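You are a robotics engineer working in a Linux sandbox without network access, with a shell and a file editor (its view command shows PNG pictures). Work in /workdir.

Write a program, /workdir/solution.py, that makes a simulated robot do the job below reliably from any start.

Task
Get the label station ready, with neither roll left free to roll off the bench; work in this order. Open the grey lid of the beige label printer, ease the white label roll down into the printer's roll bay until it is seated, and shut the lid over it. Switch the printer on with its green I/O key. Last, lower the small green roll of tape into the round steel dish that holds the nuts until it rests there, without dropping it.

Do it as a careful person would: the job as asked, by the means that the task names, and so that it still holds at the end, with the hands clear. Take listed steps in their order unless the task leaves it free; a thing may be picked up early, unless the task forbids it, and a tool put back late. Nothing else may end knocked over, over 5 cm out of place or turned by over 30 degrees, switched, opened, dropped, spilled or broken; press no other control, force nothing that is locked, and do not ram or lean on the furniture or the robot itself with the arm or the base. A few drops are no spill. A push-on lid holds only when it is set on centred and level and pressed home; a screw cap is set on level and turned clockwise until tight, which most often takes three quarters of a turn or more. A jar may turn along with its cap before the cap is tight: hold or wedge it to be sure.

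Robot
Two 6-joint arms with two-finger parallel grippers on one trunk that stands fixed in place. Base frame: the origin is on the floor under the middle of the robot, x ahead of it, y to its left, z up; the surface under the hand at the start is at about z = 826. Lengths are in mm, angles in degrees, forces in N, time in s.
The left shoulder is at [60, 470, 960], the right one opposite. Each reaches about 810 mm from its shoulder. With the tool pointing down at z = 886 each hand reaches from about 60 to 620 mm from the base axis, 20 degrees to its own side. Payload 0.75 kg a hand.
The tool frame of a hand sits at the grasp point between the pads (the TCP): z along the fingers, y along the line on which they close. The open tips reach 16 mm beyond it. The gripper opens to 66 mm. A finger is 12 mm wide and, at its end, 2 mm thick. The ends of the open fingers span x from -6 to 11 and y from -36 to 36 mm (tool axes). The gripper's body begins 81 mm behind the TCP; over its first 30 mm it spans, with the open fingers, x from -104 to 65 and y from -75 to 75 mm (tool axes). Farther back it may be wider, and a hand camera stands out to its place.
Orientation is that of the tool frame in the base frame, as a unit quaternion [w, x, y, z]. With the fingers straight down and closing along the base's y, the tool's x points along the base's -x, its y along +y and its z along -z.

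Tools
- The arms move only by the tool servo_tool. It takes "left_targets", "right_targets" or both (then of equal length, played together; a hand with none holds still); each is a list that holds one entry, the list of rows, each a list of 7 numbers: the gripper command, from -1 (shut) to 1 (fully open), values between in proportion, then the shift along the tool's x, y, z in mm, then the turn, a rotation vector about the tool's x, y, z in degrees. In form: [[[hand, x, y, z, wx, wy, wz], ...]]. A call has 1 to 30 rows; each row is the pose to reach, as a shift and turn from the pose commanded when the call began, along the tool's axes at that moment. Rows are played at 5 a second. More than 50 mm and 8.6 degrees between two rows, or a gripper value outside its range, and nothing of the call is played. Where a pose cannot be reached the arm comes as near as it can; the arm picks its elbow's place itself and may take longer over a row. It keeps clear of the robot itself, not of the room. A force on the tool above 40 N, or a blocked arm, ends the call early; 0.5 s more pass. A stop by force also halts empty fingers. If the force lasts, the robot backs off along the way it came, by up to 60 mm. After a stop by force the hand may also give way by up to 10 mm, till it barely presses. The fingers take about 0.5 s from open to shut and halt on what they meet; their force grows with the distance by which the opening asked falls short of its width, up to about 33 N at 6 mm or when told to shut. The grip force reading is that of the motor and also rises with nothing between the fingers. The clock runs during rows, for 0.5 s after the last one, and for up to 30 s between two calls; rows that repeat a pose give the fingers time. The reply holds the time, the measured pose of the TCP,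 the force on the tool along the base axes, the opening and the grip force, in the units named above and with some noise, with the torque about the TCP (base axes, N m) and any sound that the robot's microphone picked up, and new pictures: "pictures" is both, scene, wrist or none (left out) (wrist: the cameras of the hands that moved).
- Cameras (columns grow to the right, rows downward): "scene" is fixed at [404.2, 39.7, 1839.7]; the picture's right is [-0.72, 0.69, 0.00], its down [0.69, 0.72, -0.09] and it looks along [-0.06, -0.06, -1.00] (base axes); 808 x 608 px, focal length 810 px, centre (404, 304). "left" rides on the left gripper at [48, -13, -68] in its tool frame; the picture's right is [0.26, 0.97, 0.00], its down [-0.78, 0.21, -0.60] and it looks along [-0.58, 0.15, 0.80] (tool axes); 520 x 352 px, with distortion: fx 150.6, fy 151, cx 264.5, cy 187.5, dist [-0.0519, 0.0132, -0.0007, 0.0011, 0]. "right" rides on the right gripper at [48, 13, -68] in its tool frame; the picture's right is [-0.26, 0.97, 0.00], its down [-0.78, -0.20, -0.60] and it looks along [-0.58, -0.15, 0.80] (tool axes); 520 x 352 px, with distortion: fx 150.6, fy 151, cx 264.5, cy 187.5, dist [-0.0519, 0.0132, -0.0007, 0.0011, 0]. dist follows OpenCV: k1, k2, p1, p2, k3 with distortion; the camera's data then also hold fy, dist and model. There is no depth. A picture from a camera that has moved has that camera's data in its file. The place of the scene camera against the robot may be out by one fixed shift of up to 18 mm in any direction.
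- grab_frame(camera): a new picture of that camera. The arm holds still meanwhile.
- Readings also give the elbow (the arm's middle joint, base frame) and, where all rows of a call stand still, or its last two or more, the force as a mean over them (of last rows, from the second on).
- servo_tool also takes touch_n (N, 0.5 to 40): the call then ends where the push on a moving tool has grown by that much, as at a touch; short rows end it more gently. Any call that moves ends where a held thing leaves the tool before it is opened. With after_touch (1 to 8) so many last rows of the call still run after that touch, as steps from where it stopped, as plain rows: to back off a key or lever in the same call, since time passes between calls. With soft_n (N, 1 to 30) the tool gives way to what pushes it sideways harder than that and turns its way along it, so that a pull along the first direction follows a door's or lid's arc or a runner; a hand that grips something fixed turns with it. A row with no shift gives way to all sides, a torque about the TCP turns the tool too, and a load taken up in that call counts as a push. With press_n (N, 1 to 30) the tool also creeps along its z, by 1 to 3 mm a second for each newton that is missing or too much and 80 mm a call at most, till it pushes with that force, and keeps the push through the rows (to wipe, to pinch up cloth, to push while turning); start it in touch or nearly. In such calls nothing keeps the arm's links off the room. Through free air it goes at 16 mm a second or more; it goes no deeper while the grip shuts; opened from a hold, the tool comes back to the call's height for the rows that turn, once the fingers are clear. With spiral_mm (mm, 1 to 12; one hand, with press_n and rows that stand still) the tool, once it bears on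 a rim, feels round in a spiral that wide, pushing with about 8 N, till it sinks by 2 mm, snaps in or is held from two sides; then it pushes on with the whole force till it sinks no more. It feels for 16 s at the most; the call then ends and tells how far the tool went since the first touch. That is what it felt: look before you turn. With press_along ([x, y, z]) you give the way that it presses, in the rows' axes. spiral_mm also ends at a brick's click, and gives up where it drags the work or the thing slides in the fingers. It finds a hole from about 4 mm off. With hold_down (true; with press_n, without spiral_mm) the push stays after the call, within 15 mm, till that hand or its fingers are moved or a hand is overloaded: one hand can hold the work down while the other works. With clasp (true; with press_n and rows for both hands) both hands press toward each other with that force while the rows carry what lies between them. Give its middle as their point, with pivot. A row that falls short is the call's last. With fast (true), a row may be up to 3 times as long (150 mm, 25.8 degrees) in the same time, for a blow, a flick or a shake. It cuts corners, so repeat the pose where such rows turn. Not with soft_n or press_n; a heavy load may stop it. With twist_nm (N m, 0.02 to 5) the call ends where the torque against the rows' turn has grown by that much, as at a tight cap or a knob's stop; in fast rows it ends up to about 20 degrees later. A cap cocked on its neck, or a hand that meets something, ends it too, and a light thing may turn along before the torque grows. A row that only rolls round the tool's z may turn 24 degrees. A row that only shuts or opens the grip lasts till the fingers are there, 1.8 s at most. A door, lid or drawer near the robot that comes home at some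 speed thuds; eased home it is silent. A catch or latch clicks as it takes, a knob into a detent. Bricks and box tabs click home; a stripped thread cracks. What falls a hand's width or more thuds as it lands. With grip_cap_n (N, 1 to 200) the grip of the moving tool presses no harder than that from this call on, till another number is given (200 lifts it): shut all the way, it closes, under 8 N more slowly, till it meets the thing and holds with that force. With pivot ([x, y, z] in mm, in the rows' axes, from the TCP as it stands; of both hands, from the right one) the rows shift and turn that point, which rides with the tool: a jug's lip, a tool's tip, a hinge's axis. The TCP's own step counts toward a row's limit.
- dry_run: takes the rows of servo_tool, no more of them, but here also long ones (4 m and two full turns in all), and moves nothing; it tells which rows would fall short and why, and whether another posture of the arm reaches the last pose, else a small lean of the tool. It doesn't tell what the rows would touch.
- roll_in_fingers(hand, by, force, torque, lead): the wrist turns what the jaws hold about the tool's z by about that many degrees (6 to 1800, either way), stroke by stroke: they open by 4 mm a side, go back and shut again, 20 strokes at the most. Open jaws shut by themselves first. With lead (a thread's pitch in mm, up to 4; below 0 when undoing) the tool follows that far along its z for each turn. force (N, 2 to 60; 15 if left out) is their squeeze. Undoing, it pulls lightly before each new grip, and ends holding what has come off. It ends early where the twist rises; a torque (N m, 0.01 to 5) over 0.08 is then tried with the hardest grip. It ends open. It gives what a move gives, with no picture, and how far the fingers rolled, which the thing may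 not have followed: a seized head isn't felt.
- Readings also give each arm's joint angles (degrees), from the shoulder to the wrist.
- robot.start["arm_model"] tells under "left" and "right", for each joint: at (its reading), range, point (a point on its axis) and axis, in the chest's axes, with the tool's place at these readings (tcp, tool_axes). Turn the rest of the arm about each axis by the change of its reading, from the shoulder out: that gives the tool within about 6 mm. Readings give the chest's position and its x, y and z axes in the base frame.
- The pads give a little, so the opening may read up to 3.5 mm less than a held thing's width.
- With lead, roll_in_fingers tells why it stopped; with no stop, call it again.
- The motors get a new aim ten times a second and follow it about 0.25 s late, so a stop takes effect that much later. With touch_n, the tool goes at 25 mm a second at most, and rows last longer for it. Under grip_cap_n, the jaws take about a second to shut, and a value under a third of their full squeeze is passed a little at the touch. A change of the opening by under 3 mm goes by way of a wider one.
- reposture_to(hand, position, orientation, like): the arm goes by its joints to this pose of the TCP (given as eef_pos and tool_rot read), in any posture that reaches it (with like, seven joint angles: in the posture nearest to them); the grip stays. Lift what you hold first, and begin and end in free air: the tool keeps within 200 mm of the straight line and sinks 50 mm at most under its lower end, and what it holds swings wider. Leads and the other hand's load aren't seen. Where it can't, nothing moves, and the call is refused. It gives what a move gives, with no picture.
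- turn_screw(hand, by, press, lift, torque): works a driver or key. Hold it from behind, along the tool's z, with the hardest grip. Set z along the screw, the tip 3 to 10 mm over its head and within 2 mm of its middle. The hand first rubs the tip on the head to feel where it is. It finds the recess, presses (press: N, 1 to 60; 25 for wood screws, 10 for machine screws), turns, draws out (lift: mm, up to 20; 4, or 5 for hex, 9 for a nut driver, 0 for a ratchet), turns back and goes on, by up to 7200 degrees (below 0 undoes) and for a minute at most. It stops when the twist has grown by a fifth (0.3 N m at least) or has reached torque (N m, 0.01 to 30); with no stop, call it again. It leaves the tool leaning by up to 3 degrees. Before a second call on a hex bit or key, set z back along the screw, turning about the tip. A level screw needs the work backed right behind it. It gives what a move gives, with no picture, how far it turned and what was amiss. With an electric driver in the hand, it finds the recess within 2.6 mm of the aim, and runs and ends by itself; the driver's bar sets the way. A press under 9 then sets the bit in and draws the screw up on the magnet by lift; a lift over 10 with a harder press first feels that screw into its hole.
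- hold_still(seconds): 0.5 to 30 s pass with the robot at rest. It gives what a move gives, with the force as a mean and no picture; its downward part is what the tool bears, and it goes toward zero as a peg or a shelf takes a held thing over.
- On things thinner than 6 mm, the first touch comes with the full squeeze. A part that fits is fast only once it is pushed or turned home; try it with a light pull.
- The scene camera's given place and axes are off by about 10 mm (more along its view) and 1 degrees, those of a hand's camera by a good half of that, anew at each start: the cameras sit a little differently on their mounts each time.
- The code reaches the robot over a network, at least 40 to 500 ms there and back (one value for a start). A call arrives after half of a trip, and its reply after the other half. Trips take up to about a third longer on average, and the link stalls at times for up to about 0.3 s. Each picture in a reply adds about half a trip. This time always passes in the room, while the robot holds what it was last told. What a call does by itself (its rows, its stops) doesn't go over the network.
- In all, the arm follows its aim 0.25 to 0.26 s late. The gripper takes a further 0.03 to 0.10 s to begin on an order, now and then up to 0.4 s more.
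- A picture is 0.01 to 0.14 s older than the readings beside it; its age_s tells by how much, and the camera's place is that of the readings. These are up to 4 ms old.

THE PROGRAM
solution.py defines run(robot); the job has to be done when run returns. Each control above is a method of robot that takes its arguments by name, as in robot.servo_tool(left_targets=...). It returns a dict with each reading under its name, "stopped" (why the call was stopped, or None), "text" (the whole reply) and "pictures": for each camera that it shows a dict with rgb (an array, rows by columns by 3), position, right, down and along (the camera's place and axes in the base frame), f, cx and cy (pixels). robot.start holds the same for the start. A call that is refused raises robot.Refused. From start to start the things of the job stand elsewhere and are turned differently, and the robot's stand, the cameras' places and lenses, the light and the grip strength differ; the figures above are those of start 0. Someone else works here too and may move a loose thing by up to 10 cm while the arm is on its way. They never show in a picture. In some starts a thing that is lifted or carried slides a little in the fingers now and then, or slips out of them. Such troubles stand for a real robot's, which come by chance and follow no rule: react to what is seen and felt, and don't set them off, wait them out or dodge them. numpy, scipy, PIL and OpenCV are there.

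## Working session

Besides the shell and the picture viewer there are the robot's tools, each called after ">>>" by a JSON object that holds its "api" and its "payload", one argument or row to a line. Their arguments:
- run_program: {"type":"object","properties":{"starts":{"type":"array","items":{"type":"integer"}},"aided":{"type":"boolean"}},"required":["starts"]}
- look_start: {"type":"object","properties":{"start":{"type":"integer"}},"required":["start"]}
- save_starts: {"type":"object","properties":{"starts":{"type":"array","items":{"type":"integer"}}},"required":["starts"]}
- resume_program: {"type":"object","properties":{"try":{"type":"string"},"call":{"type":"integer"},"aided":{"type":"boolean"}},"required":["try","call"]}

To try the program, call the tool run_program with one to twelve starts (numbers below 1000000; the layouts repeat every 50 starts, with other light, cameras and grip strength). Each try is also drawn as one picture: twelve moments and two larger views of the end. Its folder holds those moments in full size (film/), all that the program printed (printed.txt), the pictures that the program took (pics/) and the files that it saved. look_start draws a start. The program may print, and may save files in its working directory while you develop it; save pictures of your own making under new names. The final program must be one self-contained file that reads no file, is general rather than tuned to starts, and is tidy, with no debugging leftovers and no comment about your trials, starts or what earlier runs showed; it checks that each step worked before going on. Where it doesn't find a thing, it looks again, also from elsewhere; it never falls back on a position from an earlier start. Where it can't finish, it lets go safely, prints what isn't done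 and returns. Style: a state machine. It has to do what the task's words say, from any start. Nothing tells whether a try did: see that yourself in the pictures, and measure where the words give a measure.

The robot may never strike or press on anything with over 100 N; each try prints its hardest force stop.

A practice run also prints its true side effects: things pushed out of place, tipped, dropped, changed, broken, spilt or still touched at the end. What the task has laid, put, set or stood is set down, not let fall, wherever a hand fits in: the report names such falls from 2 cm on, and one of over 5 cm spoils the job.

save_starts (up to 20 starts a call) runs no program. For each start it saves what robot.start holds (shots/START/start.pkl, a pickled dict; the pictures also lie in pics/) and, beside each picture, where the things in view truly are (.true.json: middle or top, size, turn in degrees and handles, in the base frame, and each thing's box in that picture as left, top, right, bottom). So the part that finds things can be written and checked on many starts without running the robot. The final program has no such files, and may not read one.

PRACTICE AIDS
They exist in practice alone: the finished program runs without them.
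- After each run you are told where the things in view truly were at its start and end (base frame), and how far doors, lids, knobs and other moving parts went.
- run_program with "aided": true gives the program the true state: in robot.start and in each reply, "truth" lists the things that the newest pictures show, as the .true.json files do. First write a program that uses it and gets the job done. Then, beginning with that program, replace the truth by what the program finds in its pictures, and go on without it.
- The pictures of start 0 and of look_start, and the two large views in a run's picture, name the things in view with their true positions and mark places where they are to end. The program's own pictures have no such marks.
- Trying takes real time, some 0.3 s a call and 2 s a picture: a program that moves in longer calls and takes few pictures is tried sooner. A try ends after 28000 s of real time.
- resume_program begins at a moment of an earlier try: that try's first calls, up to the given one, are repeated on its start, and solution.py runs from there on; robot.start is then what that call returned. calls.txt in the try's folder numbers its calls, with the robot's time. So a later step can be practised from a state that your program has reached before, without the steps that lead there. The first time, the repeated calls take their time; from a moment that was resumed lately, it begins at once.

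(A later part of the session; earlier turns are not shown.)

```bash
cd /workdir; ls; wc -l src/*.py dev/*.py; ls runs | tail -20
```

```text
dev
diag.txt
pics
runs
shots
solution.py
src
start0
    11 src/00_head.py
    68 src/10_geom.py
   215 src/20_view.py
   229 src/30_models.py
   323 src/40_arm.py
   146 src/45_find.py
    31 src/50_world.py
   134 src/60_paths.py
   104 src/65_plans.py
   110 src/70_eyes.py
   302 src/80_job.py
     4 src/90_run.py
    41 dev/H.py
    54 dev/L.py
     3 dev/S.py
    12 dev/an.py
    17 dev/cal1.py
    42 dev/cal2.py
    22 dev/cal3.py
    23 dev/cam.py
    15 dev/crop.py
    14 dev/e1.py
    17 dev/e10.py
    21 dev/e11.py
    10 dev/e12.py
    19 dev/e2.py
    21 dev/e3.py
    19 dev/e4.py
     6 dev/e5.py
    16 dev/e6.py
     7 dev/e7.py
    35 dev/e8.py
    32 dev/e9.py
     6 dev/ed.py
    17 dev/fing.py
    40 dev/fing2.py
    40 dev/fing3.py
    12 dev/fing4.py
     8 dev/fing5.py
    15 dev/fric.py
    59 dev/full.py
    11 dev/mont.py
   133 dev/old_job.py
    17 dev/pr1.py
    46 dev/pr2.py
    15 dev/reach.py
    18 dev/summ.py
    21 dev/t1.py
     6 dev/t10.py
    11 dev/t11.py
    15 dev/t12.py
    12 dev/t13.py
    13 dev/t14.py
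     7 dev/t2.py
    23 dev/t3.py
     8 dev/t4.py
     8 dev/t5.py
    19 dev/t6.py
    14 dev/t7.py
    12 dev/t8.py
     7 dev/t9.py
    90 dev/xlib.py
     8 dev/zm.py
  2834 total
015_start0
016_start0
017_start0
017_start4
018_start1
018_start12
018_start2
018_start3
018_start4
018_start5
018_start6
018_start8
019_start10
019_start11
019_start13
019_start14
019_start15
019_start2
019_start7
019_start9
```

```bash
cd /workdir; cat src/00_head.py src/10_geom.py src/20_view.py src/30_models.py
```

```text
"""Gets the label station ready: loads the label printer, switches it on, puts the tape in the dish."""

from collections import Counter
from contextlib import suppress
from itertools import groupby, islice, product

import cv2
import numpy as np
from scipy.optimize import least_squares
from scipy.spatial.transform import Rotation

# ---------------------------------------------------------------- geometry

UP = np.array([0.0, 0.0, 1.0])


def vec(*values):
    return np.array(values, float)


def unit(v):
    return v / np.maximum(np.linalg.norm(v, axis=-1, keepdims=True), 1e-9)


def turn(rotvec):
    """Rotation matrix of a rotation vector in degrees."""
    return cv2.Rodrigues(np.radians(np.asarray(rotvec, float)))[0]


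def rotvec(matrix):
    return Rotation.from_matrix(matrix).as_rotvec(degrees=True)


def rot_y(angle):
    return turn([0, angle, 0])


def rot_z(angle):
    return turn([0, 0, angle])


def wrap(angle):
    return (angle + 180) % 360 - 180


def heading(v):
    return np.degrees(np.arctan2(v[1], v[0]))


def level(azimuth):
    return rot_z(azimuth)[:, 0]


class Pose:
    """A rigid frame: place p and axes R (as columns)."""

    def __init__(self, p=(0, 0, 0), R=np.eye(3)):
        self.p, self.R = np.array(p, float), np.array(R, float)

    def __call__(self, points):
        return np.asarray(points, float) @ self.R.T + self.p

    def __matmul__(self, other):
        return Pose(self(other.p), self.R @ other.R)

    def inv(self):
        return Pose(-self.R.T @ self.p, self.R.T)

    def shifted(self, shift):
        return Pose(self.p + shift, self.R)

    def nudged(self, step):
        """Shifted by step[:3] and turned about its own origin by step[3:], both in the outer axes."""
        return Pose(self.p + step[:3], turn(step[3:]) @ self.R)

    def step_to(self, other):
        return np.r_[other.p - self.p, rotvec(other.R @ self.R.T)]


# ---------------------------------------------------------------- pictures and edge fitting

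GREY = vec(1, 1, 1) / 3
ANY = vec(0, 0, 0)


class View:
    """A picture with its lens and the pose of its camera."""

    def __init__(self, picture):
        self.rgb = np.ascontiguousarray(picture["rgb"][..., :3]).astype(np.float32)
        axes = np.array([picture["right"], picture["down"], picture["along"]], float).T
        self.pose = Pose(picture["position"], Rotation.from_matrix(axes).as_matrix())
        self.focal = vec(picture["f"], picture.get("fy", picture["f"]))
        self.centre = vec(picture["cx"], picture["cy"]) - 0.5
        self.dist = np.array(picture.get("dist", np.zeros(5)), float)
        self.hidden = np.zeros(self.rgb.shape[:2], np.uint8)

    def project(self, points):
        local = (np.asarray(points, float) - self.pose.p) @ self.pose.R
        depth = np.maximum(local[..., 2], 0.2 * np.linalg.norm(local, axis=-1) + 1e-9)
        x, y = local[..., 0] / depth, local[..., 1] / depth
        k1, k2, p1, p2, k3 = self.dist
        r = x * x + y * y
        gain = 1 + r * (k1 + r * (k2 + r * k3))
        bent = np.stack([x * gain + 2 * p1 * x * y + p2 * (r + 2 * x * x),
                         y * gain + 2 * p2 * x * y + p1 * (r + 2 * y * y)], -1)
        return bent * self.focal + self.centre

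    def rays(self, pixels):
        pixels = np.asarray(pixels, float)
        flat = ((pixels - self.centre) / self.focal).reshape(-1, 1, 2)
        flat = cv2.undistortPoints(flat, np.eye(3), self.dist).reshape(pixels.shape)
        return unit(np.concatenate([flat, np.ones_like(flat[..., :1])], -1)) @ self.pose.R.T

    def on_level(self, pixels, z):
        """The points at height z that these pixels show."""
        rays = self.rays(pixels)
        return self.pose.p + rays * ((z - self.pose.p[2]) / np.minimum(rays[..., 2:], -0.02))

    def sample(self, pixels, image=None):
        pixels = np.clip(pixels, -50, 2000).astype(np.float32)
        image = self.rgb if image is None else image
        flat = pixels.reshape(-1, 2)
        grid = np.resize(flat, (-(-len(flat) // 512), 512, 2))
        values = cv2.remap(image, grid, None, cv2.INTER_LINEAR, borderMode=cv2.BORDER_REPLICATE)
        return values.reshape(-1, *image.shape[2:])[:len(flat)].reshape(pixels.shape[:-1] + image.shape[2:])

    def shows(self, pixels, margin=3):
        rows, cols = self.hidden.shape
        inside = np.all((pixels >= margin) & (pixels <= vec(cols, rows) - 1 - margin), -1)
        return inside & (self.sample(pixels, self.hidden) == 0)

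    def hide(self, corners, grow=0):
        """Marks what lies behind the convex hull of these points as not seen."""
        hull = cv2.convexHull(np.round(np.clip(self.project(corners), -3000, 3000)).astype(np.int32))
        cv2.fillConvexPoly(self.hidden, hull, 255)
        if grow:
            cv2.polylines(self.hidden, [hull], True, 255, 2 * grow)


class Edges:
    """Points on a thing's edges, each with its tangent, the way to its brighter side, and the
    mix of colours in which that side is brighter (ANY: whatever change of colour)."""

    def __init__(self, points, tangents, bright, mix=GREY):
        self.points = np.asarray(points, float).reshape(-1, 3)
        self.tangents, self.bright, self.mix = (
            np.broadcast_to(a, self.points.shape) for a in (tangents, bright, mix))

    def _parts(self):
        return self.points, self.tangents, self.bright, self.mix

    def __len__(self):
        return len(self.points)

    def __add__(self, other):
        return Edges(*(np.vstack(pair) for pair in zip(self._parts(), other._parts())))

    def __getitem__(self, chosen):
        return Edges(*(a[chosen] for a in self._parts()))

    def placed(self, pose):
        return Edges(pose(self.points), self.tangents @ pose.R.T, self.bright @ pose.R.T, self.mix)

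    def in_picture(self, view):
        """Pixels, and unit normals towards the brighter side."""
        pixels = view.project(self.points)
        along = unit(view.project(self.points + 0.2 * self.tangents) - pixels)
        normals = np.stack([-along[..., 1], along[..., 0]], -1)
        side = np.sum((view.project(self.points + 0.2 * self.bright) - pixels) * normals, -1)
        return pixels, normals * np.where(side < 0, -1, 1)[..., None]


NO_EDGES = Edges(np.zeros((0, 3)), 0, 0)


def line(start, end, bright, count, mix=GREY):
    start, end = np.asarray(start, float), np.asarray(end, float)
    share = (np.arange(count)[:, None] + 0.5) / count
    return Edges(start + share * (end - start), unit(end - start), np.asarray(bright, float), mix)


def ring(centre, radius, outward, count, mix=GREY):
    """A circle round the z axis; outward is 1 where the outside is the brighter side, else -1."""
    angle = np.arange(count) * 2 * np.pi / count
    spokes = np.stack([np.cos(angle), np.sin(angle), 0 * angle], -1)
    return Edges(centre + radius * spokes, np.cross(UP, spokes), outward * spokes, mix)


def contrast(change, mix):
    return np.where(mix.any(-1), np.sum(change * mix, -1), np.linalg.norm(change, axis=-1) / np.sqrt(3))


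def find_steps(view, pixels, normals, mix, reach):
    """Offset along each normal of the best step in brightness, and that step's height."""
    offsets = np.arange(-reach - 1.5, reach + 1.6, 0.5)
    along = np.stack([normals[:, 1], -normals[:, 0]], -1)[:, None]
    track = pixels[:, None] + offsets[:, None] * normals[:, None]
    profile = sum(view.sample(track + side * along) for side in (-1, 0, 1)) / 3
    steps, offsets = contrast(profile[:, 4:] - profile[:, :-4], mix[:, None]), offsets[2:-2]
    peak = (steps[:, 1:-1] >= steps[:, :-2]) & (steps[:, 1:-1] >= steps[:, 2:])
    merit = peak * np.sqrt(np.maximum(steps[:, 1:-1], 0)) * np.exp(-0.5 * (offsets[1:-1] / reach) ** 2)
    best, rows = merit.argmax(1) + 1, np.arange(len(pixels))
    before, top, after = (steps[rows, best + k] for k in (-1, 0, 1))
    fine = np.clip(0.25 * (after - before) / np.maximum(2 * top - before - after, 1e-3), -0.25, 0.25)
    return offsets[best] + fine, top * (merit.max(1) > 0)


class Fit:
    """A fitted pose, the numbers of edge points that fit and that were tried, and the normal matrix
    of the pictures alone, which tells how firmly they hold each of the six ways of nudging the pose."""

    def __init__(self, pose, fitting=0, tried=0, firmness=np.zeros((6, 6))):
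        self.pose, self.fitting, self.tried, self.firmness = pose, fitting, tried, firmness

    def good(self, points, share):
        return self.fitting >= max(points, share * self.tried)


def fit_edges(targets, pose, prior, reaches=(8, 5, 3, 2, 2), faint=5.0):
    """Moves a pose until its model edges lie on the pictures' edges.

    targets holds (view, function from a pose to its visible edges in its own frame); prior gives
    weighted residuals of a pose."""
    for reach in reaches:
        matches, tried = [], 0
        for view, model in targets:
            edges = model(pose)
            if not len(edges):
                continue
            pixels, normals = edges.placed(pose).in_picture(view)
            seen = view.shows(pixels)
            if not seen.any():
                continue
            offset, height = find_steps(view, pixels[seen], normals[seen], edges.mix[seen], reach)
            found = pixels[seen] + offset[:, None] * normals[seen]
            trust = np.clip((height - faint) / (3 * faint), 0, 1) * view.shows(found)
            matches.append((view, edges.points[seen], found, normals[seen], trust))
            tried += int(seen.sum())
        if not matches:
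            return Fit(pose)
        trust = np.concatenate([m[4] for m in matches])

        def misfit(trial):
            return np.concatenate([np.sum((v.project(trial(p)) - f) * n, -1) for v, p, f, n, _ in matches])

        for scale in np.geomspace(reach / 2, max(reach / 5, 0.5), 4):
            error, held = misfit(pose), prior(pose)
            weight = np.sqrt(trust) / (1 + (error / scale) ** 2) / max(scale, 0.8)
            trials = [pose.nudged(0.01 * axis) for axis in np.eye(6)]
            slope = np.array([np.r_[(misfit(t) - error) * weight, prior(t) - held] for t in trials]).T / 0.01
            step = np.linalg.solve(slope.T @ slope + 1e-4 * np.eye(6), -slope.T @ np.r_[error * weight, held])
            pose = pose.nudged(step)
    slope = slope[:len(trust)]
    return Fit(pose, int(np.sum((np.abs(misfit(pose)) < 1.0) & (trust > 0.1))), tried, slope.T @ slope)


def near(pose, mm, degrees):
    """A prior that holds a pose near this one."""
    spread = np.r_[np.ones(3) * mm, np.ones(3) * degrees]
    return lambda trial: pose.step_to(trial) / spread


def best_shifts(targets, pose, shifts, blur, count=1):
    """The pose shifted so that its edges meet the most steps in the pictures, best first."""
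    score = np.zeros(len(shifts))
    for view, model in targets:
        edges = model(pose).placed(pose)
        _, normals = edges.in_picture(view)
        smooth = cv2.GaussianBlur(view.rgb, (0, 0), blur / 2)
        for first in range(0, len(shifts), 500):
            pixels = view.project(edges.points + shifts[first:first + 500, None])
            step = view.sample(pixels + blur * normals, smooth) - view.sample(pixels - blur * normals, smooth)
            step = np.maximum(contrast(step, edges.mix), 0)
            score[first:first + 500] += np.sum(step / (step + 15) * view.shows(pixels), 1)
    chosen = []
    for _ in range(count):
        chosen.append(shifts[score.argmax()])
        score[np.linalg.norm(shifts - chosen[-1], axis=1) < 6] = -1
    return [pose.shifted(shift) for shift in chosen]


def lattice(spans, pitch):
    axes = [np.arange(-(span // pitch), span // pitch + 1) * pitch for span in spans]
    return np.stack(np.meshgrid(*axes), -1).reshape(-1, 3).astype(float)



def search_fit(targets, guess, spans, prior, pitch=3, tries=5):
    """Searches round a guess, and fits from the likeliest places."""
    starts = best_shifts(targets, guess, lattice(spans, pitch), 2.5, tries)
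    return max((fit_edges(targets, pose, prior, (6, 4, 3, 2, 2)) for pose in starts), key=lambda fit: fit.fitting)


# ---------------------------------------------------------------- shapes of the hand and the things (mm)

BENCH_Z = 826.0
LIGHT, DARK = 1.0, 0.0

TIP_X, TIP_Z, TOE_IN = 3.0, 15.5, 0.096
FINGER_FACE_LINES = [((-1.5, 15.5), (-24.2, -48.7), 24), ((-0.5, 15.5), (7.3, 15.5), 4),
                     ((10.8, 1.3), (19.0, -37.7), 8), ((0.5, -7.0), (-16.8, -56.2), 8),
                     ((3.2, -7.0), (11.0, -43.7), 8), ((11.0, -43.7), (19.8, -53.2), 4),
                     ((-16.0, -56.5), (18.0, -56.5), 8)]


def finger_edges(gap):
    edges = NO_EDGES
    for side in (-1, 1):
        for start, end, count in FINGER_FACE_LINES:
            ends = [(x, side * (gap / 2 + TOE_IN * (TIP_Z - z)), z) for x, z in (start, end)]
            edges += line(*ends, UP, count, ANY)
        edges += line((7.8, side * (gap / 2 + 3.2), TIP_Z), (14.9, side * (gap / 2 + 15.1), -15.7), UP, 18, ANY)
    return edges


def finger_hulls(gap):
    """Corner points of convex pieces that together cover the fingers, in the tool frame."""
    sections = [(TIP_Z, -1.5, 8.0, 3.2), (-16, -12.7, 15.5, 16), (-39, -21, 21, 24), (-46, -23.5, 27.5, 26),
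                (-53, -25.5, 29.5, 27), (-66, -24, 27, 28)]
    rings = [[[(x, side * (gap / 2 + y), z) for x in (far, near_x) for y in (TOE_IN * (TIP_Z - z), back)]
              for z, far, near_x, back in sections] for side in (-1, 1)]
    return [np.array(a + b) for finger in rings for a, b in zip(finger, finger[1:])]


def hand_spheres(side, gap):
    """Spheres (x, y, z, radius) that cover a hand, in its tool frame."""
    fingers = [(x, way * (gap / 2 + y), z, radius) for way in (-1, 1)
               for x, y, z, radius in ((3, 2, 11, 5), (2, 7, -5, 11), (1, 13, -28, 20), (2, 16, -55, 27))]
    rail = [(0, y, -92, 22) for y in (-57, -28, 0, 28, 57)]
    bracket = [(x, 0, -110, 30) for x in (-40, -68, -97)]
    motor = [(0, 0, z, 42) for z in (-130, -165, -200)]
    return np.array(fingers + rail + bracket + motor + [(48, 13 * side, -82, 30)], float)


class Block:
    """A box with rounded edges, LIGHT or DARK; a shade of None marks one that only hides things."""

    def __init__(self, x, y, z, shade=None, rounding=0.0, pose=Pose()):
        self.low, self.high = np.array([x, y, z], float).T
        self.shade, self.rounding, self.pose = shade, rounding, pose

    def hits(self, eye, rays):
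        """How far along each ray the box begins; infinite for a miss."""
        origin, rays = self.pose.inv()(eye), rays @ self.pose.R + 1e-9
        ends = np.array([(self.low - origin) / rays, (self.high - origin) / rays])
        enter, leave = ends.min(0).max(1), ends.max(0).min(1)
        return np.where((enter < leave) & (enter > 0), enter, np.inf)

    def distance(self, points):
        local = self.pose.inv()(points)
        return np.linalg.norm(np.maximum(np.maximum(self.low - local, local - self.high), 0), axis=-1)

    def outline(self, eye, pitch):
        """Its silhouette from this eye, with the outward side as the bright one; also the points
        of the unrounded box that belong to it."""
        eye, edges, sharp = self.pose.inv()(eye), NO_EDGES, [np.zeros((0, 3))]
        bounds, axes = np.array([self.low, self.high]), np.eye(3)
        facing = np.array([eye < self.low, eye > self.high])
        for along, (a, b) in enumerate(((1, 2), (0, 2), (0, 1))):
            count = int((self.high - self.low)[along] // pitch)
            for i, j in ((0, 0), (0, 1), (1, 0), (1, 1)):
                if count == 0 or facing[i, a] == facing[j, b]:
                    continue
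                ends = np.array([self.low + self.rounding, self.high - self.rounding])
                ends[:, a], ends[:, b] = bounds[i, a], bounds[j, b]
                corner = (2 * i - 1) * axes[a] + (2 * j - 1) * axes[b]
                out = unit(np.cross(axes[along], ends[0] - eye))
                out *= np.sign(out @ corner)
                sharp.append(line(*ends, out, count).points)
                edges += line(*(ends + self.rounding * (out - corner)), out, count)
        return edges.placed(self.pose), self.pose(np.vstack(sharp))


class Drum:
    """A cylinder round the z axis of a pose; hollow if it has a bore."""

    def __init__(self, pose, radius, half, bore=0.0):
        self.pose, self.radius, self.half, self.bore = pose, radius, half, bore

    def distance(self, points):
        local = self.pose.inv()(points)
        across = np.hypot(local[..., 0], local[..., 1])
        return np.hypot(across - across.clip(self.bore, self.radius), np.maximum(np.abs(local[..., 2]) - self.half, 0))

    def corners(self):
        return self.pose(np.vstack([ring(end * self.half * UP, self.radius, 1, 24).points for end in (-1, 1)]))


def unblocked(edges, eye, blocks):
    if not len(edges) or not blocks:
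        return edges
    reach = np.linalg.norm(edges.points - eye, axis=1)
    return edges[np.min([b.hits(eye, unit(edges.points - eye)) for b in blocks], 0) > reach - 3]


def block_edges(blocks, eye, pitch):
    """The visible silhouette edges of a group of blocks that part two different shades."""
    edges = NO_EDGES
    shades = np.array([np.nan if b.shade is None else b.shade for b in blocks] + [DARK])
    for block in blocks:
        if block.shade is None:
            continue
        outline, sharp = block.outline(eye, pitch)
        rays = unit(sharp + 0.3 * outline.bright - eye)
        depths = np.array([b.hits(eye, rays) for b in blocks] + [np.full(len(rays), 1e9)])
        beyond = shades[depths.argmin(0)] - block.shade
        keep = (depths.min(0) > np.linalg.norm(sharp - eye, axis=1) - 3) & (np.abs(beyond) == 1)
        edges += Edges(outline.points, outline.tangents, outline.bright * beyond[:, None])[keep]
    return edges


# The printer's frame lies midway between its two keys, level with their tops: x back, y left, z up.
PANEL_Z = 903.0
POWER_KEY, PRINT_KEY = vec(0, 40, 0), vec(0, -40, 0)
HINGE, LID_STOP = vec(180, 0, 0), 105.0
BAY_X, BAY_HALF_WIDTH, BAY_FLOOR = 103.0, 47.0, -65.0
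BODY_BLOCKS = [Block((-20, 51), (-65, 65), (-69, -1), LIGHT, 6), Block((157, 180), (-65, 65), (-69, -1), LIGHT, 6),
               Block((51, 157), (47, 65), (-69, -1), LIGHT, 6), Block((51, 157), (-65, -47), (-69, -1), LIGHT, 6),
               Block((51, 157), (-47, 47), (-69, BAY_FLOOR), DARK),            # floor of the bay
               Block((-10, 6.8), (-25, 25), (-2, -0.7), DARK),                 # display
               Block((40, 49.7), (-43.7, 43.7), (-10, 0), DARK, 4.9),          # platen
               Block((-21, -19), (-45.5, 45.5), (-21.8, -16.4), DARK),         # label slot
               Block((-56, -20), (-45, 45), (-30, -23), None)]                 # tray


def lid_pose(angle):
    """Carries points of the shut lid to where they are at this opening."""
    return Pose(HINGE, rot_y(angle)) @ Pose(-HINGE)


def lid_blocks(angle):
    return [Block((32.5, 180), (-64, 64), (0.4, 41), DARK, 1, lid_pose(angle)),
            Block((16, 32.5), (-30, 30), (29, 35), DARK, 2, lid_pose(angle))]  # tab


def lid_outline(eye, angle):
    """The outline of the lid and its tab, against whatever lies behind them."""
    blocks = lid_blocks(angle)
    edges = blocks[0].outline(eye, 5.0)[0] + blocks[1].outline(eye, 3.0)[0]
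    return unblocked(Edges(edges.points, edges.tangents, edges.bright, ANY), eye, blocks + BODY_BLOCKS)


def printer_edges(eye, lid_angle):
    blocks = BODY_BLOCKS + lid_blocks(lid_angle)
    keys = ring(POWER_KEY, 9.1, 1, 16, vec(0.7, 0, 0.3)) + ring(PRINT_KEY, 11, 1, 16, vec(0.7, 0.3, 0))
    return block_edges(blocks, eye, 5.0) + (unblocked(keys, eye, blocks) if eye[2] > 5 else NO_EDGES)


# The label roll's frame lies in its middle, with x along its axis.
ROLL_RADIUS, ROLL_HALF, CORE_RING = 38.0, 40.0, 14.8
LYING, END_FOR_END = Pose(R=rot_y(90)), Pose(R=rot_z(180))


def upright(roll):
    return abs(roll.R[2, 0]) > 0.7


def cylinder_edges(eye, radius, half, count, mix=GREY):
    """The silhouette of a cylinder round z that is brighter than what is round it."""
    edges = NO_EDGES
    for end in (-1, 1):
        rim = ring(vec(0, 0, end * half), radius, 1, count)
        side_seen = np.sum((eye - rim.points) * rim.bright, 1) > 0
        inward = -rim.bright if end * eye[2] > half else -end * UP
        edges += Edges(rim.points, rim.tangents, inward, mix)[side_seen != (end * eye[2] > half)]
    off_axis = np.hypot(eye[0], eye[1])
    if off_axis > radius + 1:
        for side in (-1, 1):
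            spoke = level(heading(eye) + side * np.degrees(np.arccos(radius / off_axis)))
            steps = max(int(count * half / (np.pi * radius)), 1)
            edges += line(radius * spoke - half * UP, radius * spoke + half * UP, -spoke, steps, mix)
    return edges


def roll_edges(eye, mix=GREY):
    eye = LYING.inv()(eye)
    edges = cylinder_edges(eye, ROLL_RADIUS, ROLL_HALF, 48, mix)
    if abs(eye[2]) - ROLL_HALF > 0.15 * np.linalg.norm(eye):
        edges += ring(vec(0, 0, np.sign(eye[2]) * ROLL_HALF), CORE_RING, 1, 20, vec(0, 0.3, 0.7))
    return edges.placed(LYING)


SEATED = Pose([BAY_X, 0, BAY_FLOOR + ROLL_RADIUS], rot_z(90))


def roll_in_bay_edges(eye, printer):
    """The edges of the roll that the printer leaves in sight; printer is its pose in the roll's frame."""
    blocks = [Block(*zip(block.low, block.high), pose=printer) for block in BODY_BLOCKS]
    near_rim = ring(np.sign(eye[0]) * ROLL_HALF * UP, ROLL_RADIUS, 1, 48, ANY).placed(LYING)
    return unblocked(roll_edges(eye, ANY) + near_rim, eye, blocks)


# The tape's frame lies in its middle, the dish's in the middle of its rim; both have z up.
TAPE_RADIUS, TAPE_CORE, TAPE_HALF = 31.0, 20.9, 9.5
DISH_RADIUS, DISH_HEIGHT, NUT_TOPS = 75.5, 42.0, -20.0
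RESTING_TAPE = UP * (NUT_TOPS + TAPE_HALF)
GREEN = vec(-0.5, 1, -0.5)


def tape_edges(eye):
    return cylinder_edges(eye, TAPE_RADIUS, TAPE_HALF, 48, GREEN) + ring(TAPE_HALF * UP, TAPE_CORE, 1, 24, GREEN)


def dish_edges(eye):
    return ring(vec(0, 0, 0), DISH_RADIUS, -1, 72)


def seen_from(view, model, *args):
    """A target for fit_edges, from a model that takes the eye's place in the thing's frame."""
    return view, lambda pose: model(pose.inv()(view.pose.p), *args)


def calibrate_mount(view, gap):
    """The correction to a hand camera's pose in the tool frame, and the share of the fingers' edges that fit."""
    edges = finger_edges(gap)
    targets = [(view, lambda pose: edges)]
    starts = best_shifts(targets, Pose(), lattice((16, 16, 22), 2), 2.5, 4)
    fits = [fit_edges(targets, pose, near(Pose(), 6, 0.5), (6, 4, 3, 2, 2), 3) for pose in starts]
    fit = max(fits, key=lambda fit: fit.fitting)
    return fit.pose.inv(), fit.fitting / max(fit.tried, 1)
```

```bash
cd /workdir; cat src/40_arm.py
```

```text
# ---------------------------------------------------------------- the arms

SHOULDER = vec(60, 470, 960)
UPPER_ARM, FOREARM, WRIST_TO_TCP, ELBOW_OFFSET = 305.9, 300.0, 199.7, 11.3
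JOINT_LOW, JOINT_HIGH = vec(-175, -104, 2, -175, -105, -175), vec(175, 70, 178, 175, 126, 175)
OFFSET_SPREAD = vec(0.7, 0.4, 0.4, 2.5, 2.5, 2.5)
# Friction leaves a joint this far from its command, by the way that it last turned.
# The shoulder's friction grows as it leans out.
PLAY_RISING, PLAY_FALLING = vec(-0.14, 0.2, -0.02, -0.25, -0.27, -0.2), vec(0.18, 2.1, 0.9, 0.16, 0.24, 0.23)
PLAY_LIMIT = vec(0.15, 0.8, 0.4)
# With the elbow straighter than this, the joints' friction alone reads as a force near the arm's limit.
STRETCHED = 47.0
WIDE, SHUT = 66.0, 0.0
HOME = vec(250, 520, 1150)
NO_LOAD = np.zeros((0, 4))


class Trouble(Exception):
    """A step did not go as planned."""


def pointing(azimuth, dip, roll=0.0):
    """Axes of a tool that points this way, dipped below the level; at roll 0 its camera is underneath."""
    return rot_z(azimuth) @ rot_y(dip - 90) @ np.diag([-1.0, 1.0, -1.0]) @ rot_z(roll)


def tool_at(point, axes, spot=vec(TIP_X, 0, TIP_Z)):
    """The tool pose that brings a spot of the tool (the finger tips, unless told) to this point."""
    return Pose(point - axes @ spot, axes)


def between(start, end, mm, degrees):
    """Evenly spaced poses after start, up to end."""
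    step = start.step_to(end)
    count = int(np.ceil(max(np.linalg.norm(step[:3]) / mm, np.linalg.norm(step[3:]) / degrees, 1e-3)))
    return [start.nudged(step * (k + 1) / count) for k in range(count)]


class Arm:
    """One arm: its kinematics, its moves, and its camera. pose and joints are the true ones, that is
    the readings with the joints' zero offsets added; command is in the terms of the readings."""

    def __init__(self, robot, name):
        self.robot, self.name = robot, name
        self.side = 1 if name == "right" else -1
        self.shoulder = SHOULDER * vec(1, -self.side, 1)
        self.offsets, self.rising, self.extra_play = np.zeros(6), np.ones(6, bool), np.zeros((2, 6))
        self.clicks = 0
        self.read(robot.start)
        self.command, self.opening, self.load = self.read_pose, WIDE, NO_LOAD
        self.home = self.postures(Pose(HOME * vec(1, -self.side, 1), pointing(0, 90)))[0]
        self.camera = self.given_camera = self.read_pose.inv() @ View(robot.start["pictures"][name]).pose

    def read(self, reply):
        self.reply = reply
        self.clicks += "click" in reply["text"]
        w, x, y, z = reply[self.name + "_tool_rot"]
        self.read_pose = Pose(reply[self.name + "_eef_pos"], Rotation.from_quat([x, y, z, w]).as_matrix())
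        self.gap = reply[self.name + "_finger_gap"]
        angles = np.delete(reply[self.name + "_joint angles"], 2)
        self.readings = self.solve(self.read_pose, angles) if abs(angles[4]) > 10 else angles

    @property
    def joints(self):
        return self.readings + self.offsets

    @property
    def pose(self):
        return self.links(self.joints)[2]

    @property
    def holding(self):
        return len(self.load) > 0 and self.gap > 6

    def links(self, joints):
        """The elbow, the wrist and the tool pose at these joint angles."""
        q = joints * vec(self.side, 1, 1, self.side, 1, self.side)
        forearm = rot_z(q[0]) @ rot_y(q[1] + q[2])
        elbow = self.shoulder + rot_z(q[0]) @ rot_y(q[1] + ELBOW_OFFSET) @ UP * UPPER_ARM
        wrist = elbow + FOREARM * forearm[:, 2]
        axes = forearm @ rot_z(q[3]) @ rot_y(q[4]) @ rot_z(q[5])
        return elbow, wrist, Pose(wrist + WRIST_TO_TCP * axes[:, 2], axes)

    def postures(self, pose):
        """The two sets of joint angles for a pose, one for each way that the wrist can bend."""
        wrist = pose.p - WRIST_TO_TCP * pose.R[:, 2] - self.shoulder
        bend = np.arccos(np.clip((wrist @ wrist - UPPER_ARM ** 2 - FOREARM ** 2) / (2 * UPPER_ARM * FOREARM), -1, 1))
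        lean = np.degrees(np.arctan2(np.hypot(*wrist[:2]), wrist[2])
                          - np.arctan2(FOREARM * np.sin(bend), UPPER_ARM + FOREARM * np.cos(bend)))
        bend = np.degrees(bend)
        hand = (rot_z(heading(wrist)) @ rot_y(lean + bend)).T @ pose.R
        q = vec(heading(wrist), lean - ELBOW_OFFSET, bend + ELBOW_OFFSET, heading(hand[:, 2]),
                np.degrees(np.arccos(np.clip(hand[2, 2], -1, 1))), 0)
        q[5] = heading((rot_z(q[3]) @ rot_y(q[4])).T @ hand[:, 0])
        q *= vec(self.side, 1, 1, self.side, 1, self.side)
        return q, wrap(q * vec(1, 1, 1, 1, -1, 1) + vec(0, 0, 0, 180, 0, 180))

    def solve(self, pose, like):
        """The joint angles for a pose that lie nearest to these."""
        return like + min((wrap(q - like) for q in self.postures(pose)), key=lambda step: np.abs(step).sum())

    @staticmethod
    def leeway(joints):
        """Degrees to the nearest joint limit, or to a stretched elbow."""
        return min(np.min(joints - JOINT_LOW), np.min(JOINT_HIGH - joints), joints[2] - ELBOW_OFFSET - 15)

    def clearance(self, joints, gap, shapes, load=NO_LOAD):
        """The least distance from the forearm, the hand and the spheres of a load to these shapes."""
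        elbow, wrist, pose = self.links(joints)
        spheres = np.vstack([hand_spheres(self.side, gap), load])
        centres = np.vstack([pose(spheres[:, :3]), np.linspace(wrist, elbow, 6)])
        radii = np.r_[spheres[:, 3], np.full(6, 48)]
        return min(np.min(shape.distance(centres) - radii) for shape in shapes)

    def margin(self, path, joints, shapes):
        """How far a path of (pose, gap), begun at these joints, stays from the joints' limits, from a
        straight wrist or elbow (in degrees) and from the shapes (mm), whichever is least."""
        least = np.inf
        for pose, gap in path:
            joints = self.solve(pose, joints)
            least = min(least, 2 * self.leeway(joints), abs(joints[4]) - 8, 0.7 * (joints[2] - STRETCHED))
            if least < 0:
                break
            least = min(least, self.clearance(joints, gap, shapes))
        return least

    def rate(self, path, shapes):
        """The wider margin of the two ways to begin a path, and the joints for that beginning."""
        rated = [(self.margin(path, joints, shapes), joints) for joints in self.postures(path[0][0])]
        return max(rated, key=lambda r: min(r[0], 15) - 0.01 * np.abs(r[1] - self.joints).sum())

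    def moved_to(self, joints, point):
        """These joint angles with the wrist's kept and the others changed so that the TCP is at this point."""
        joints = joints.copy()
        for _ in range(12):
            joints[:3] += 0.7 * (self.postures(Pose(point, self.links(joints)[2].R))[0] - joints)[:3]
        return joints

    def route(self, goal, shapes):
        """Joint angles to pass through on a clear way to the goal. A load is carried straight and low."""
        ends = [self.joints, goal]
        room = [self.clearance(q, self.gap, shapes, self.load) for q in ends]

        def clear(a, b):
            for q in np.linspace(a, b, int(np.abs(b - a).max() / 3) + 2):
                needed = min([22] + [r - 4 + np.abs(q - end).max() / 2 for r, end in zip(room, ends)])
                if self.leeway(q) < 0 or self.clearance(q, self.gap, shapes, self.load) < needed:
                    return False
            return True

        places = np.array([self.links(q)[2].p for q in ends])
        count = int(np.abs(goal - self.joints).max() / 55) + 2
        level_routes = [[self.moved_to(q, vec(x, y, places[:, 2].max() + rise))
                         for q, (x, y, _) in zip(np.linspace(*ends, count), np.linspace(*places, count))]
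                        for rise in (0, 25, 55, 100, 160)]
        routes = level_routes + [[]] if len(self.load) else [[]] + level_routes
        detours = np.random.default_rng(0).normal(size=(400, 2, 6)) * np.linspace(5, 30, 400)[:, None, None]
        routes += [list(ends + detour) for detour in detours]
        for route in routes:
            if all(clear(a, b) for a, b in zip([self.joints] + route, route + [goal])):
                return [q for q in route if min(np.abs(q - end).max() for end in ends) > 1] + [goal]
        raise Trouble(f"the {self.name} arm has no clear way")

    def play(self, joints):
        """How far each joint will rest from its command."""
        falling = PLAY_FALLING * vec(1, 1 + (joints[1] - 10) / 100, 1, 1, 1, 1)
        return np.where(self.rising, PLAY_RISING + self.extra_play[1], falling + self.extra_play[0])

    def aim(self, joints):
        """The joint angles to command so that the arm truly gets to these."""
        return joints - self.offsets - self.play(joints)

    def follow(self, *targets, pace=25.0, free=True, **options):
        """Moves straight through the targets: poses, or pairs of a pose and an opening of the fingers.

        pace is the length of a row. free says that nothing touches the hand, so that the joints' play
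        can be learnt from where it ends. Returns why it stopped early, or None."""
        last, joints, turning_point, rows = self.pose, self.joints, self.joints, []
        for target in targets:
            goal, opening = target if isinstance(target, tuple) else (target, self.opening)
            poses = between(last, goal, pace, min(pace / 2, 6))
            for pose, gap in zip(poses, np.linspace(self.opening, opening, len(poses) + 1)[1:]):
                before, joints = joints, self.solve(pose, joints)
                if self.leeway(joints) < 0:
                    raise Trouble(f"the {self.name} arm cannot reach there")
                back = np.where(self.rising, turning_point - joints, joints - turning_point)
                self.rising = self.rising ^ (back > 0.08)
                turning_point = np.where((back > 0.08) | (back < 0), joints, turning_point)
                if not rows and pace < 10:
                    rows.append((self.links(self.aim(before))[2], self.opening))
                rows.append((self.links(self.aim(joints))[2], gap))
            last, self.opening = goal, opening
        started = self.joints
        stopped = self.play_rows(rows, options)
        if free and not stopped:
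            self.learn_play(started)
        return stopped

    def play_rows(self, rows, options):
        steps = []
        for pose, gap in rows:
            steps += [(p, gap) for p in between(steps[-1][0] if steps else self.command, pose, 48, 8.3)]
        for first in range(0, len(steps), 30):
            chunk, origin = steps[first:first + 30], self.command.inv()
            table = [[gap / WIDE * 2 - 1, *origin(pose.p), *rotvec(origin.R @ pose.R)] for pose, gap in chunk]
            targets = {self.name + "_targets": [np.round(table, 4).tolist()]}
            self.read(self.robot.servo_tool(**targets, **options))
            if self.reply["stopped"]:
                self.command = self.read_pose
                return self.reply["stopped"]
            self.command = chunk[-1][0]
        return None

    def learn_play(self, started):
        surprise = self.readings - self.solve(self.command, self.readings) - self.play(self.joints)
        for joint in np.flatnonzero(np.abs(self.joints - started)[:3] > 0.15):
            extra = self.extra_play[int(self.rising[joint])]
            extra[joint] = np.clip(extra[joint] + 0.5 * surprise[joint], -PLAY_LIMIT[joint], PLAY_LIMIT[joint])

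    def go(self, *targets, **options):
        """As follow, where an early stop is a trouble."""
        stopped = self.follow(*targets, **options)
        if stopped:
            raise Trouble(f"the {self.name} arm stopped: {stopped}")

    def work(self, path, pace):
        """Follows a path of (pose, gap) in touch with a thing, and goes on where that slides off a finger."""
        for _ in range(4):
            stopped = self.follow(*path, pace=pace, free=False)
            if not stopped:
                return
            if "left the tool" not in stopped:
                break
            path = path[int(np.argmin([np.linalg.norm(self.pose.step_to(pose)) + abs(gap - self.gap) for pose, gap in path])):]
        raise Trouble(f"the {self.name} arm stopped: {stopped}")

    def settle(self, pose, within=1.5):
        """Goes to a pose and corrects until it is there."""
        for _ in range(3):
            miss = self.pose.step_to(pose)
            if np.linalg.norm(miss[:3]) < within and np.linalg.norm(miss[3:]) < 1:
                return
            self.go(pose, pace=np.clip(np.linalg.norm(miss[:3]) / 2, 6, 20))

    def grip(self, opening, wait=2, **options):
        """Moves the fingers alone."""
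        self.opening = opening
        return self.play_rows([(self.command, opening)] * wait, options)

    def swing(self, joints):
        """Goes to these joint angles by turning the joints."""
        self.rising = joints > self.joints
        aim = self.aim(joints)
        pose = self.links(aim)[2]
        x, y, z, w = Rotation.from_matrix(pose.R).as_quat().tolist()
        try:
            self.read(self.robot.reposture_to(hand=self.name, position=pose.p.tolist(), orientation=[w, x, y, z],
                                              like=np.insert(aim, 2, 0).tolist()))
        except self.robot.Refused as refusal:
            if np.abs(joints - self.joints).max() < 30:
                raise Trouble(f"the {self.name} arm refused: {refusal}") from refusal
            self.swing((self.joints + joints) / 2)
            return self.swing(joints)
        self.command = self.read_pose if self.reply["stopped"] else pose
        if self.reply["stopped"]:
            raise Trouble(f"the {self.name} arm stopped: {self.reply['stopped']}")

    def travel(self, goal, shapes):
        """Goes round the shapes to these joint angles; gently where it bears a load or reaches far out."""
        for end in self.route(goal, shapes):
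            way = np.linspace(self.joints, end, int(np.abs(end - self.joints).max() / 3) + 2)[1:]
            for gentle, part in groupby(way, lambda q: abs(q[4]) > 15 and (self.holding or q[2] < STRETCHED + 28)):
                part = list(part)
                if gentle and self.joints[4] * np.sign(part[0][4]) > 10:
                    self.go(*(self.links(q)[2] for q in part), pace=20)
                else:
                    self.swing(part[-1])

    def park(self, shapes):
        if np.abs(self.joints - self.home).max() > 8:
            self.travel(self.home, shapes)

    def calibrate(self, picture):
        """Finds from the fingers in a picture where the hand's camera truly sits."""
        view = View(picture)
        view.pose = self.given_camera
        mount, share = calibrate_mount(view, self.gap)
        if share > 0.5:
            self.camera = mount @ self.given_camera
        return share > 0.5

    def look(self):
        """A new picture of the hand's camera, placed by the arm's readings, the fingers masked."""
        view = View(self.robot.grab_frame(camera=self.name)["pictures"][self.name])
        view.pose = self.pose @ self.camera
        for hull in finger_hulls(self.gap):
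            view.hide(self.pose(hull), 3)
        return view


def calibrate_arms(arms, sightings, printer):
    """Finds the joints' zero offsets from sightings of the printer in different postures.

    A sighting holds the arm, its readings, the printer's pose in the tool frame, and the fit's firmness.
    Returns the printer's pose."""
    spread = np.r_[np.tile(OFFSET_SPREAD, len(arms)), 100, 100, 1, 30]
    noise = np.diag([1, 1, 1, 0.1, 0.1, 0.1])
    weights = [np.linalg.cholesky(np.linalg.inv(np.linalg.inv(s[3] + 1e-3 * np.eye(6)) + noise)).T for s in sightings]

    def placed(x):
        return printer.nudged(np.r_[x[-4:-1], 0, 0, x[-1]])

    def misfits(x):
        offsets = dict(zip(arms, x[:-4].reshape(-1, 6)))
        return [placed(x).step_to(arm.links(readings + offsets[arm])[2] @ seen) for arm, readings, seen, _ in sightings]

    solution = least_squares(lambda x: np.concatenate([w @ m for w, m in zip(weights, misfits(x))] + [x / spread]),
                             np.zeros(len(spread)), loss="soft_l1", f_scale=2).x
    for arm, offsets in zip(arms, solution[:-4].reshape(-1, 6)):
        arm.offsets = offsets
    return placed(solution)
```

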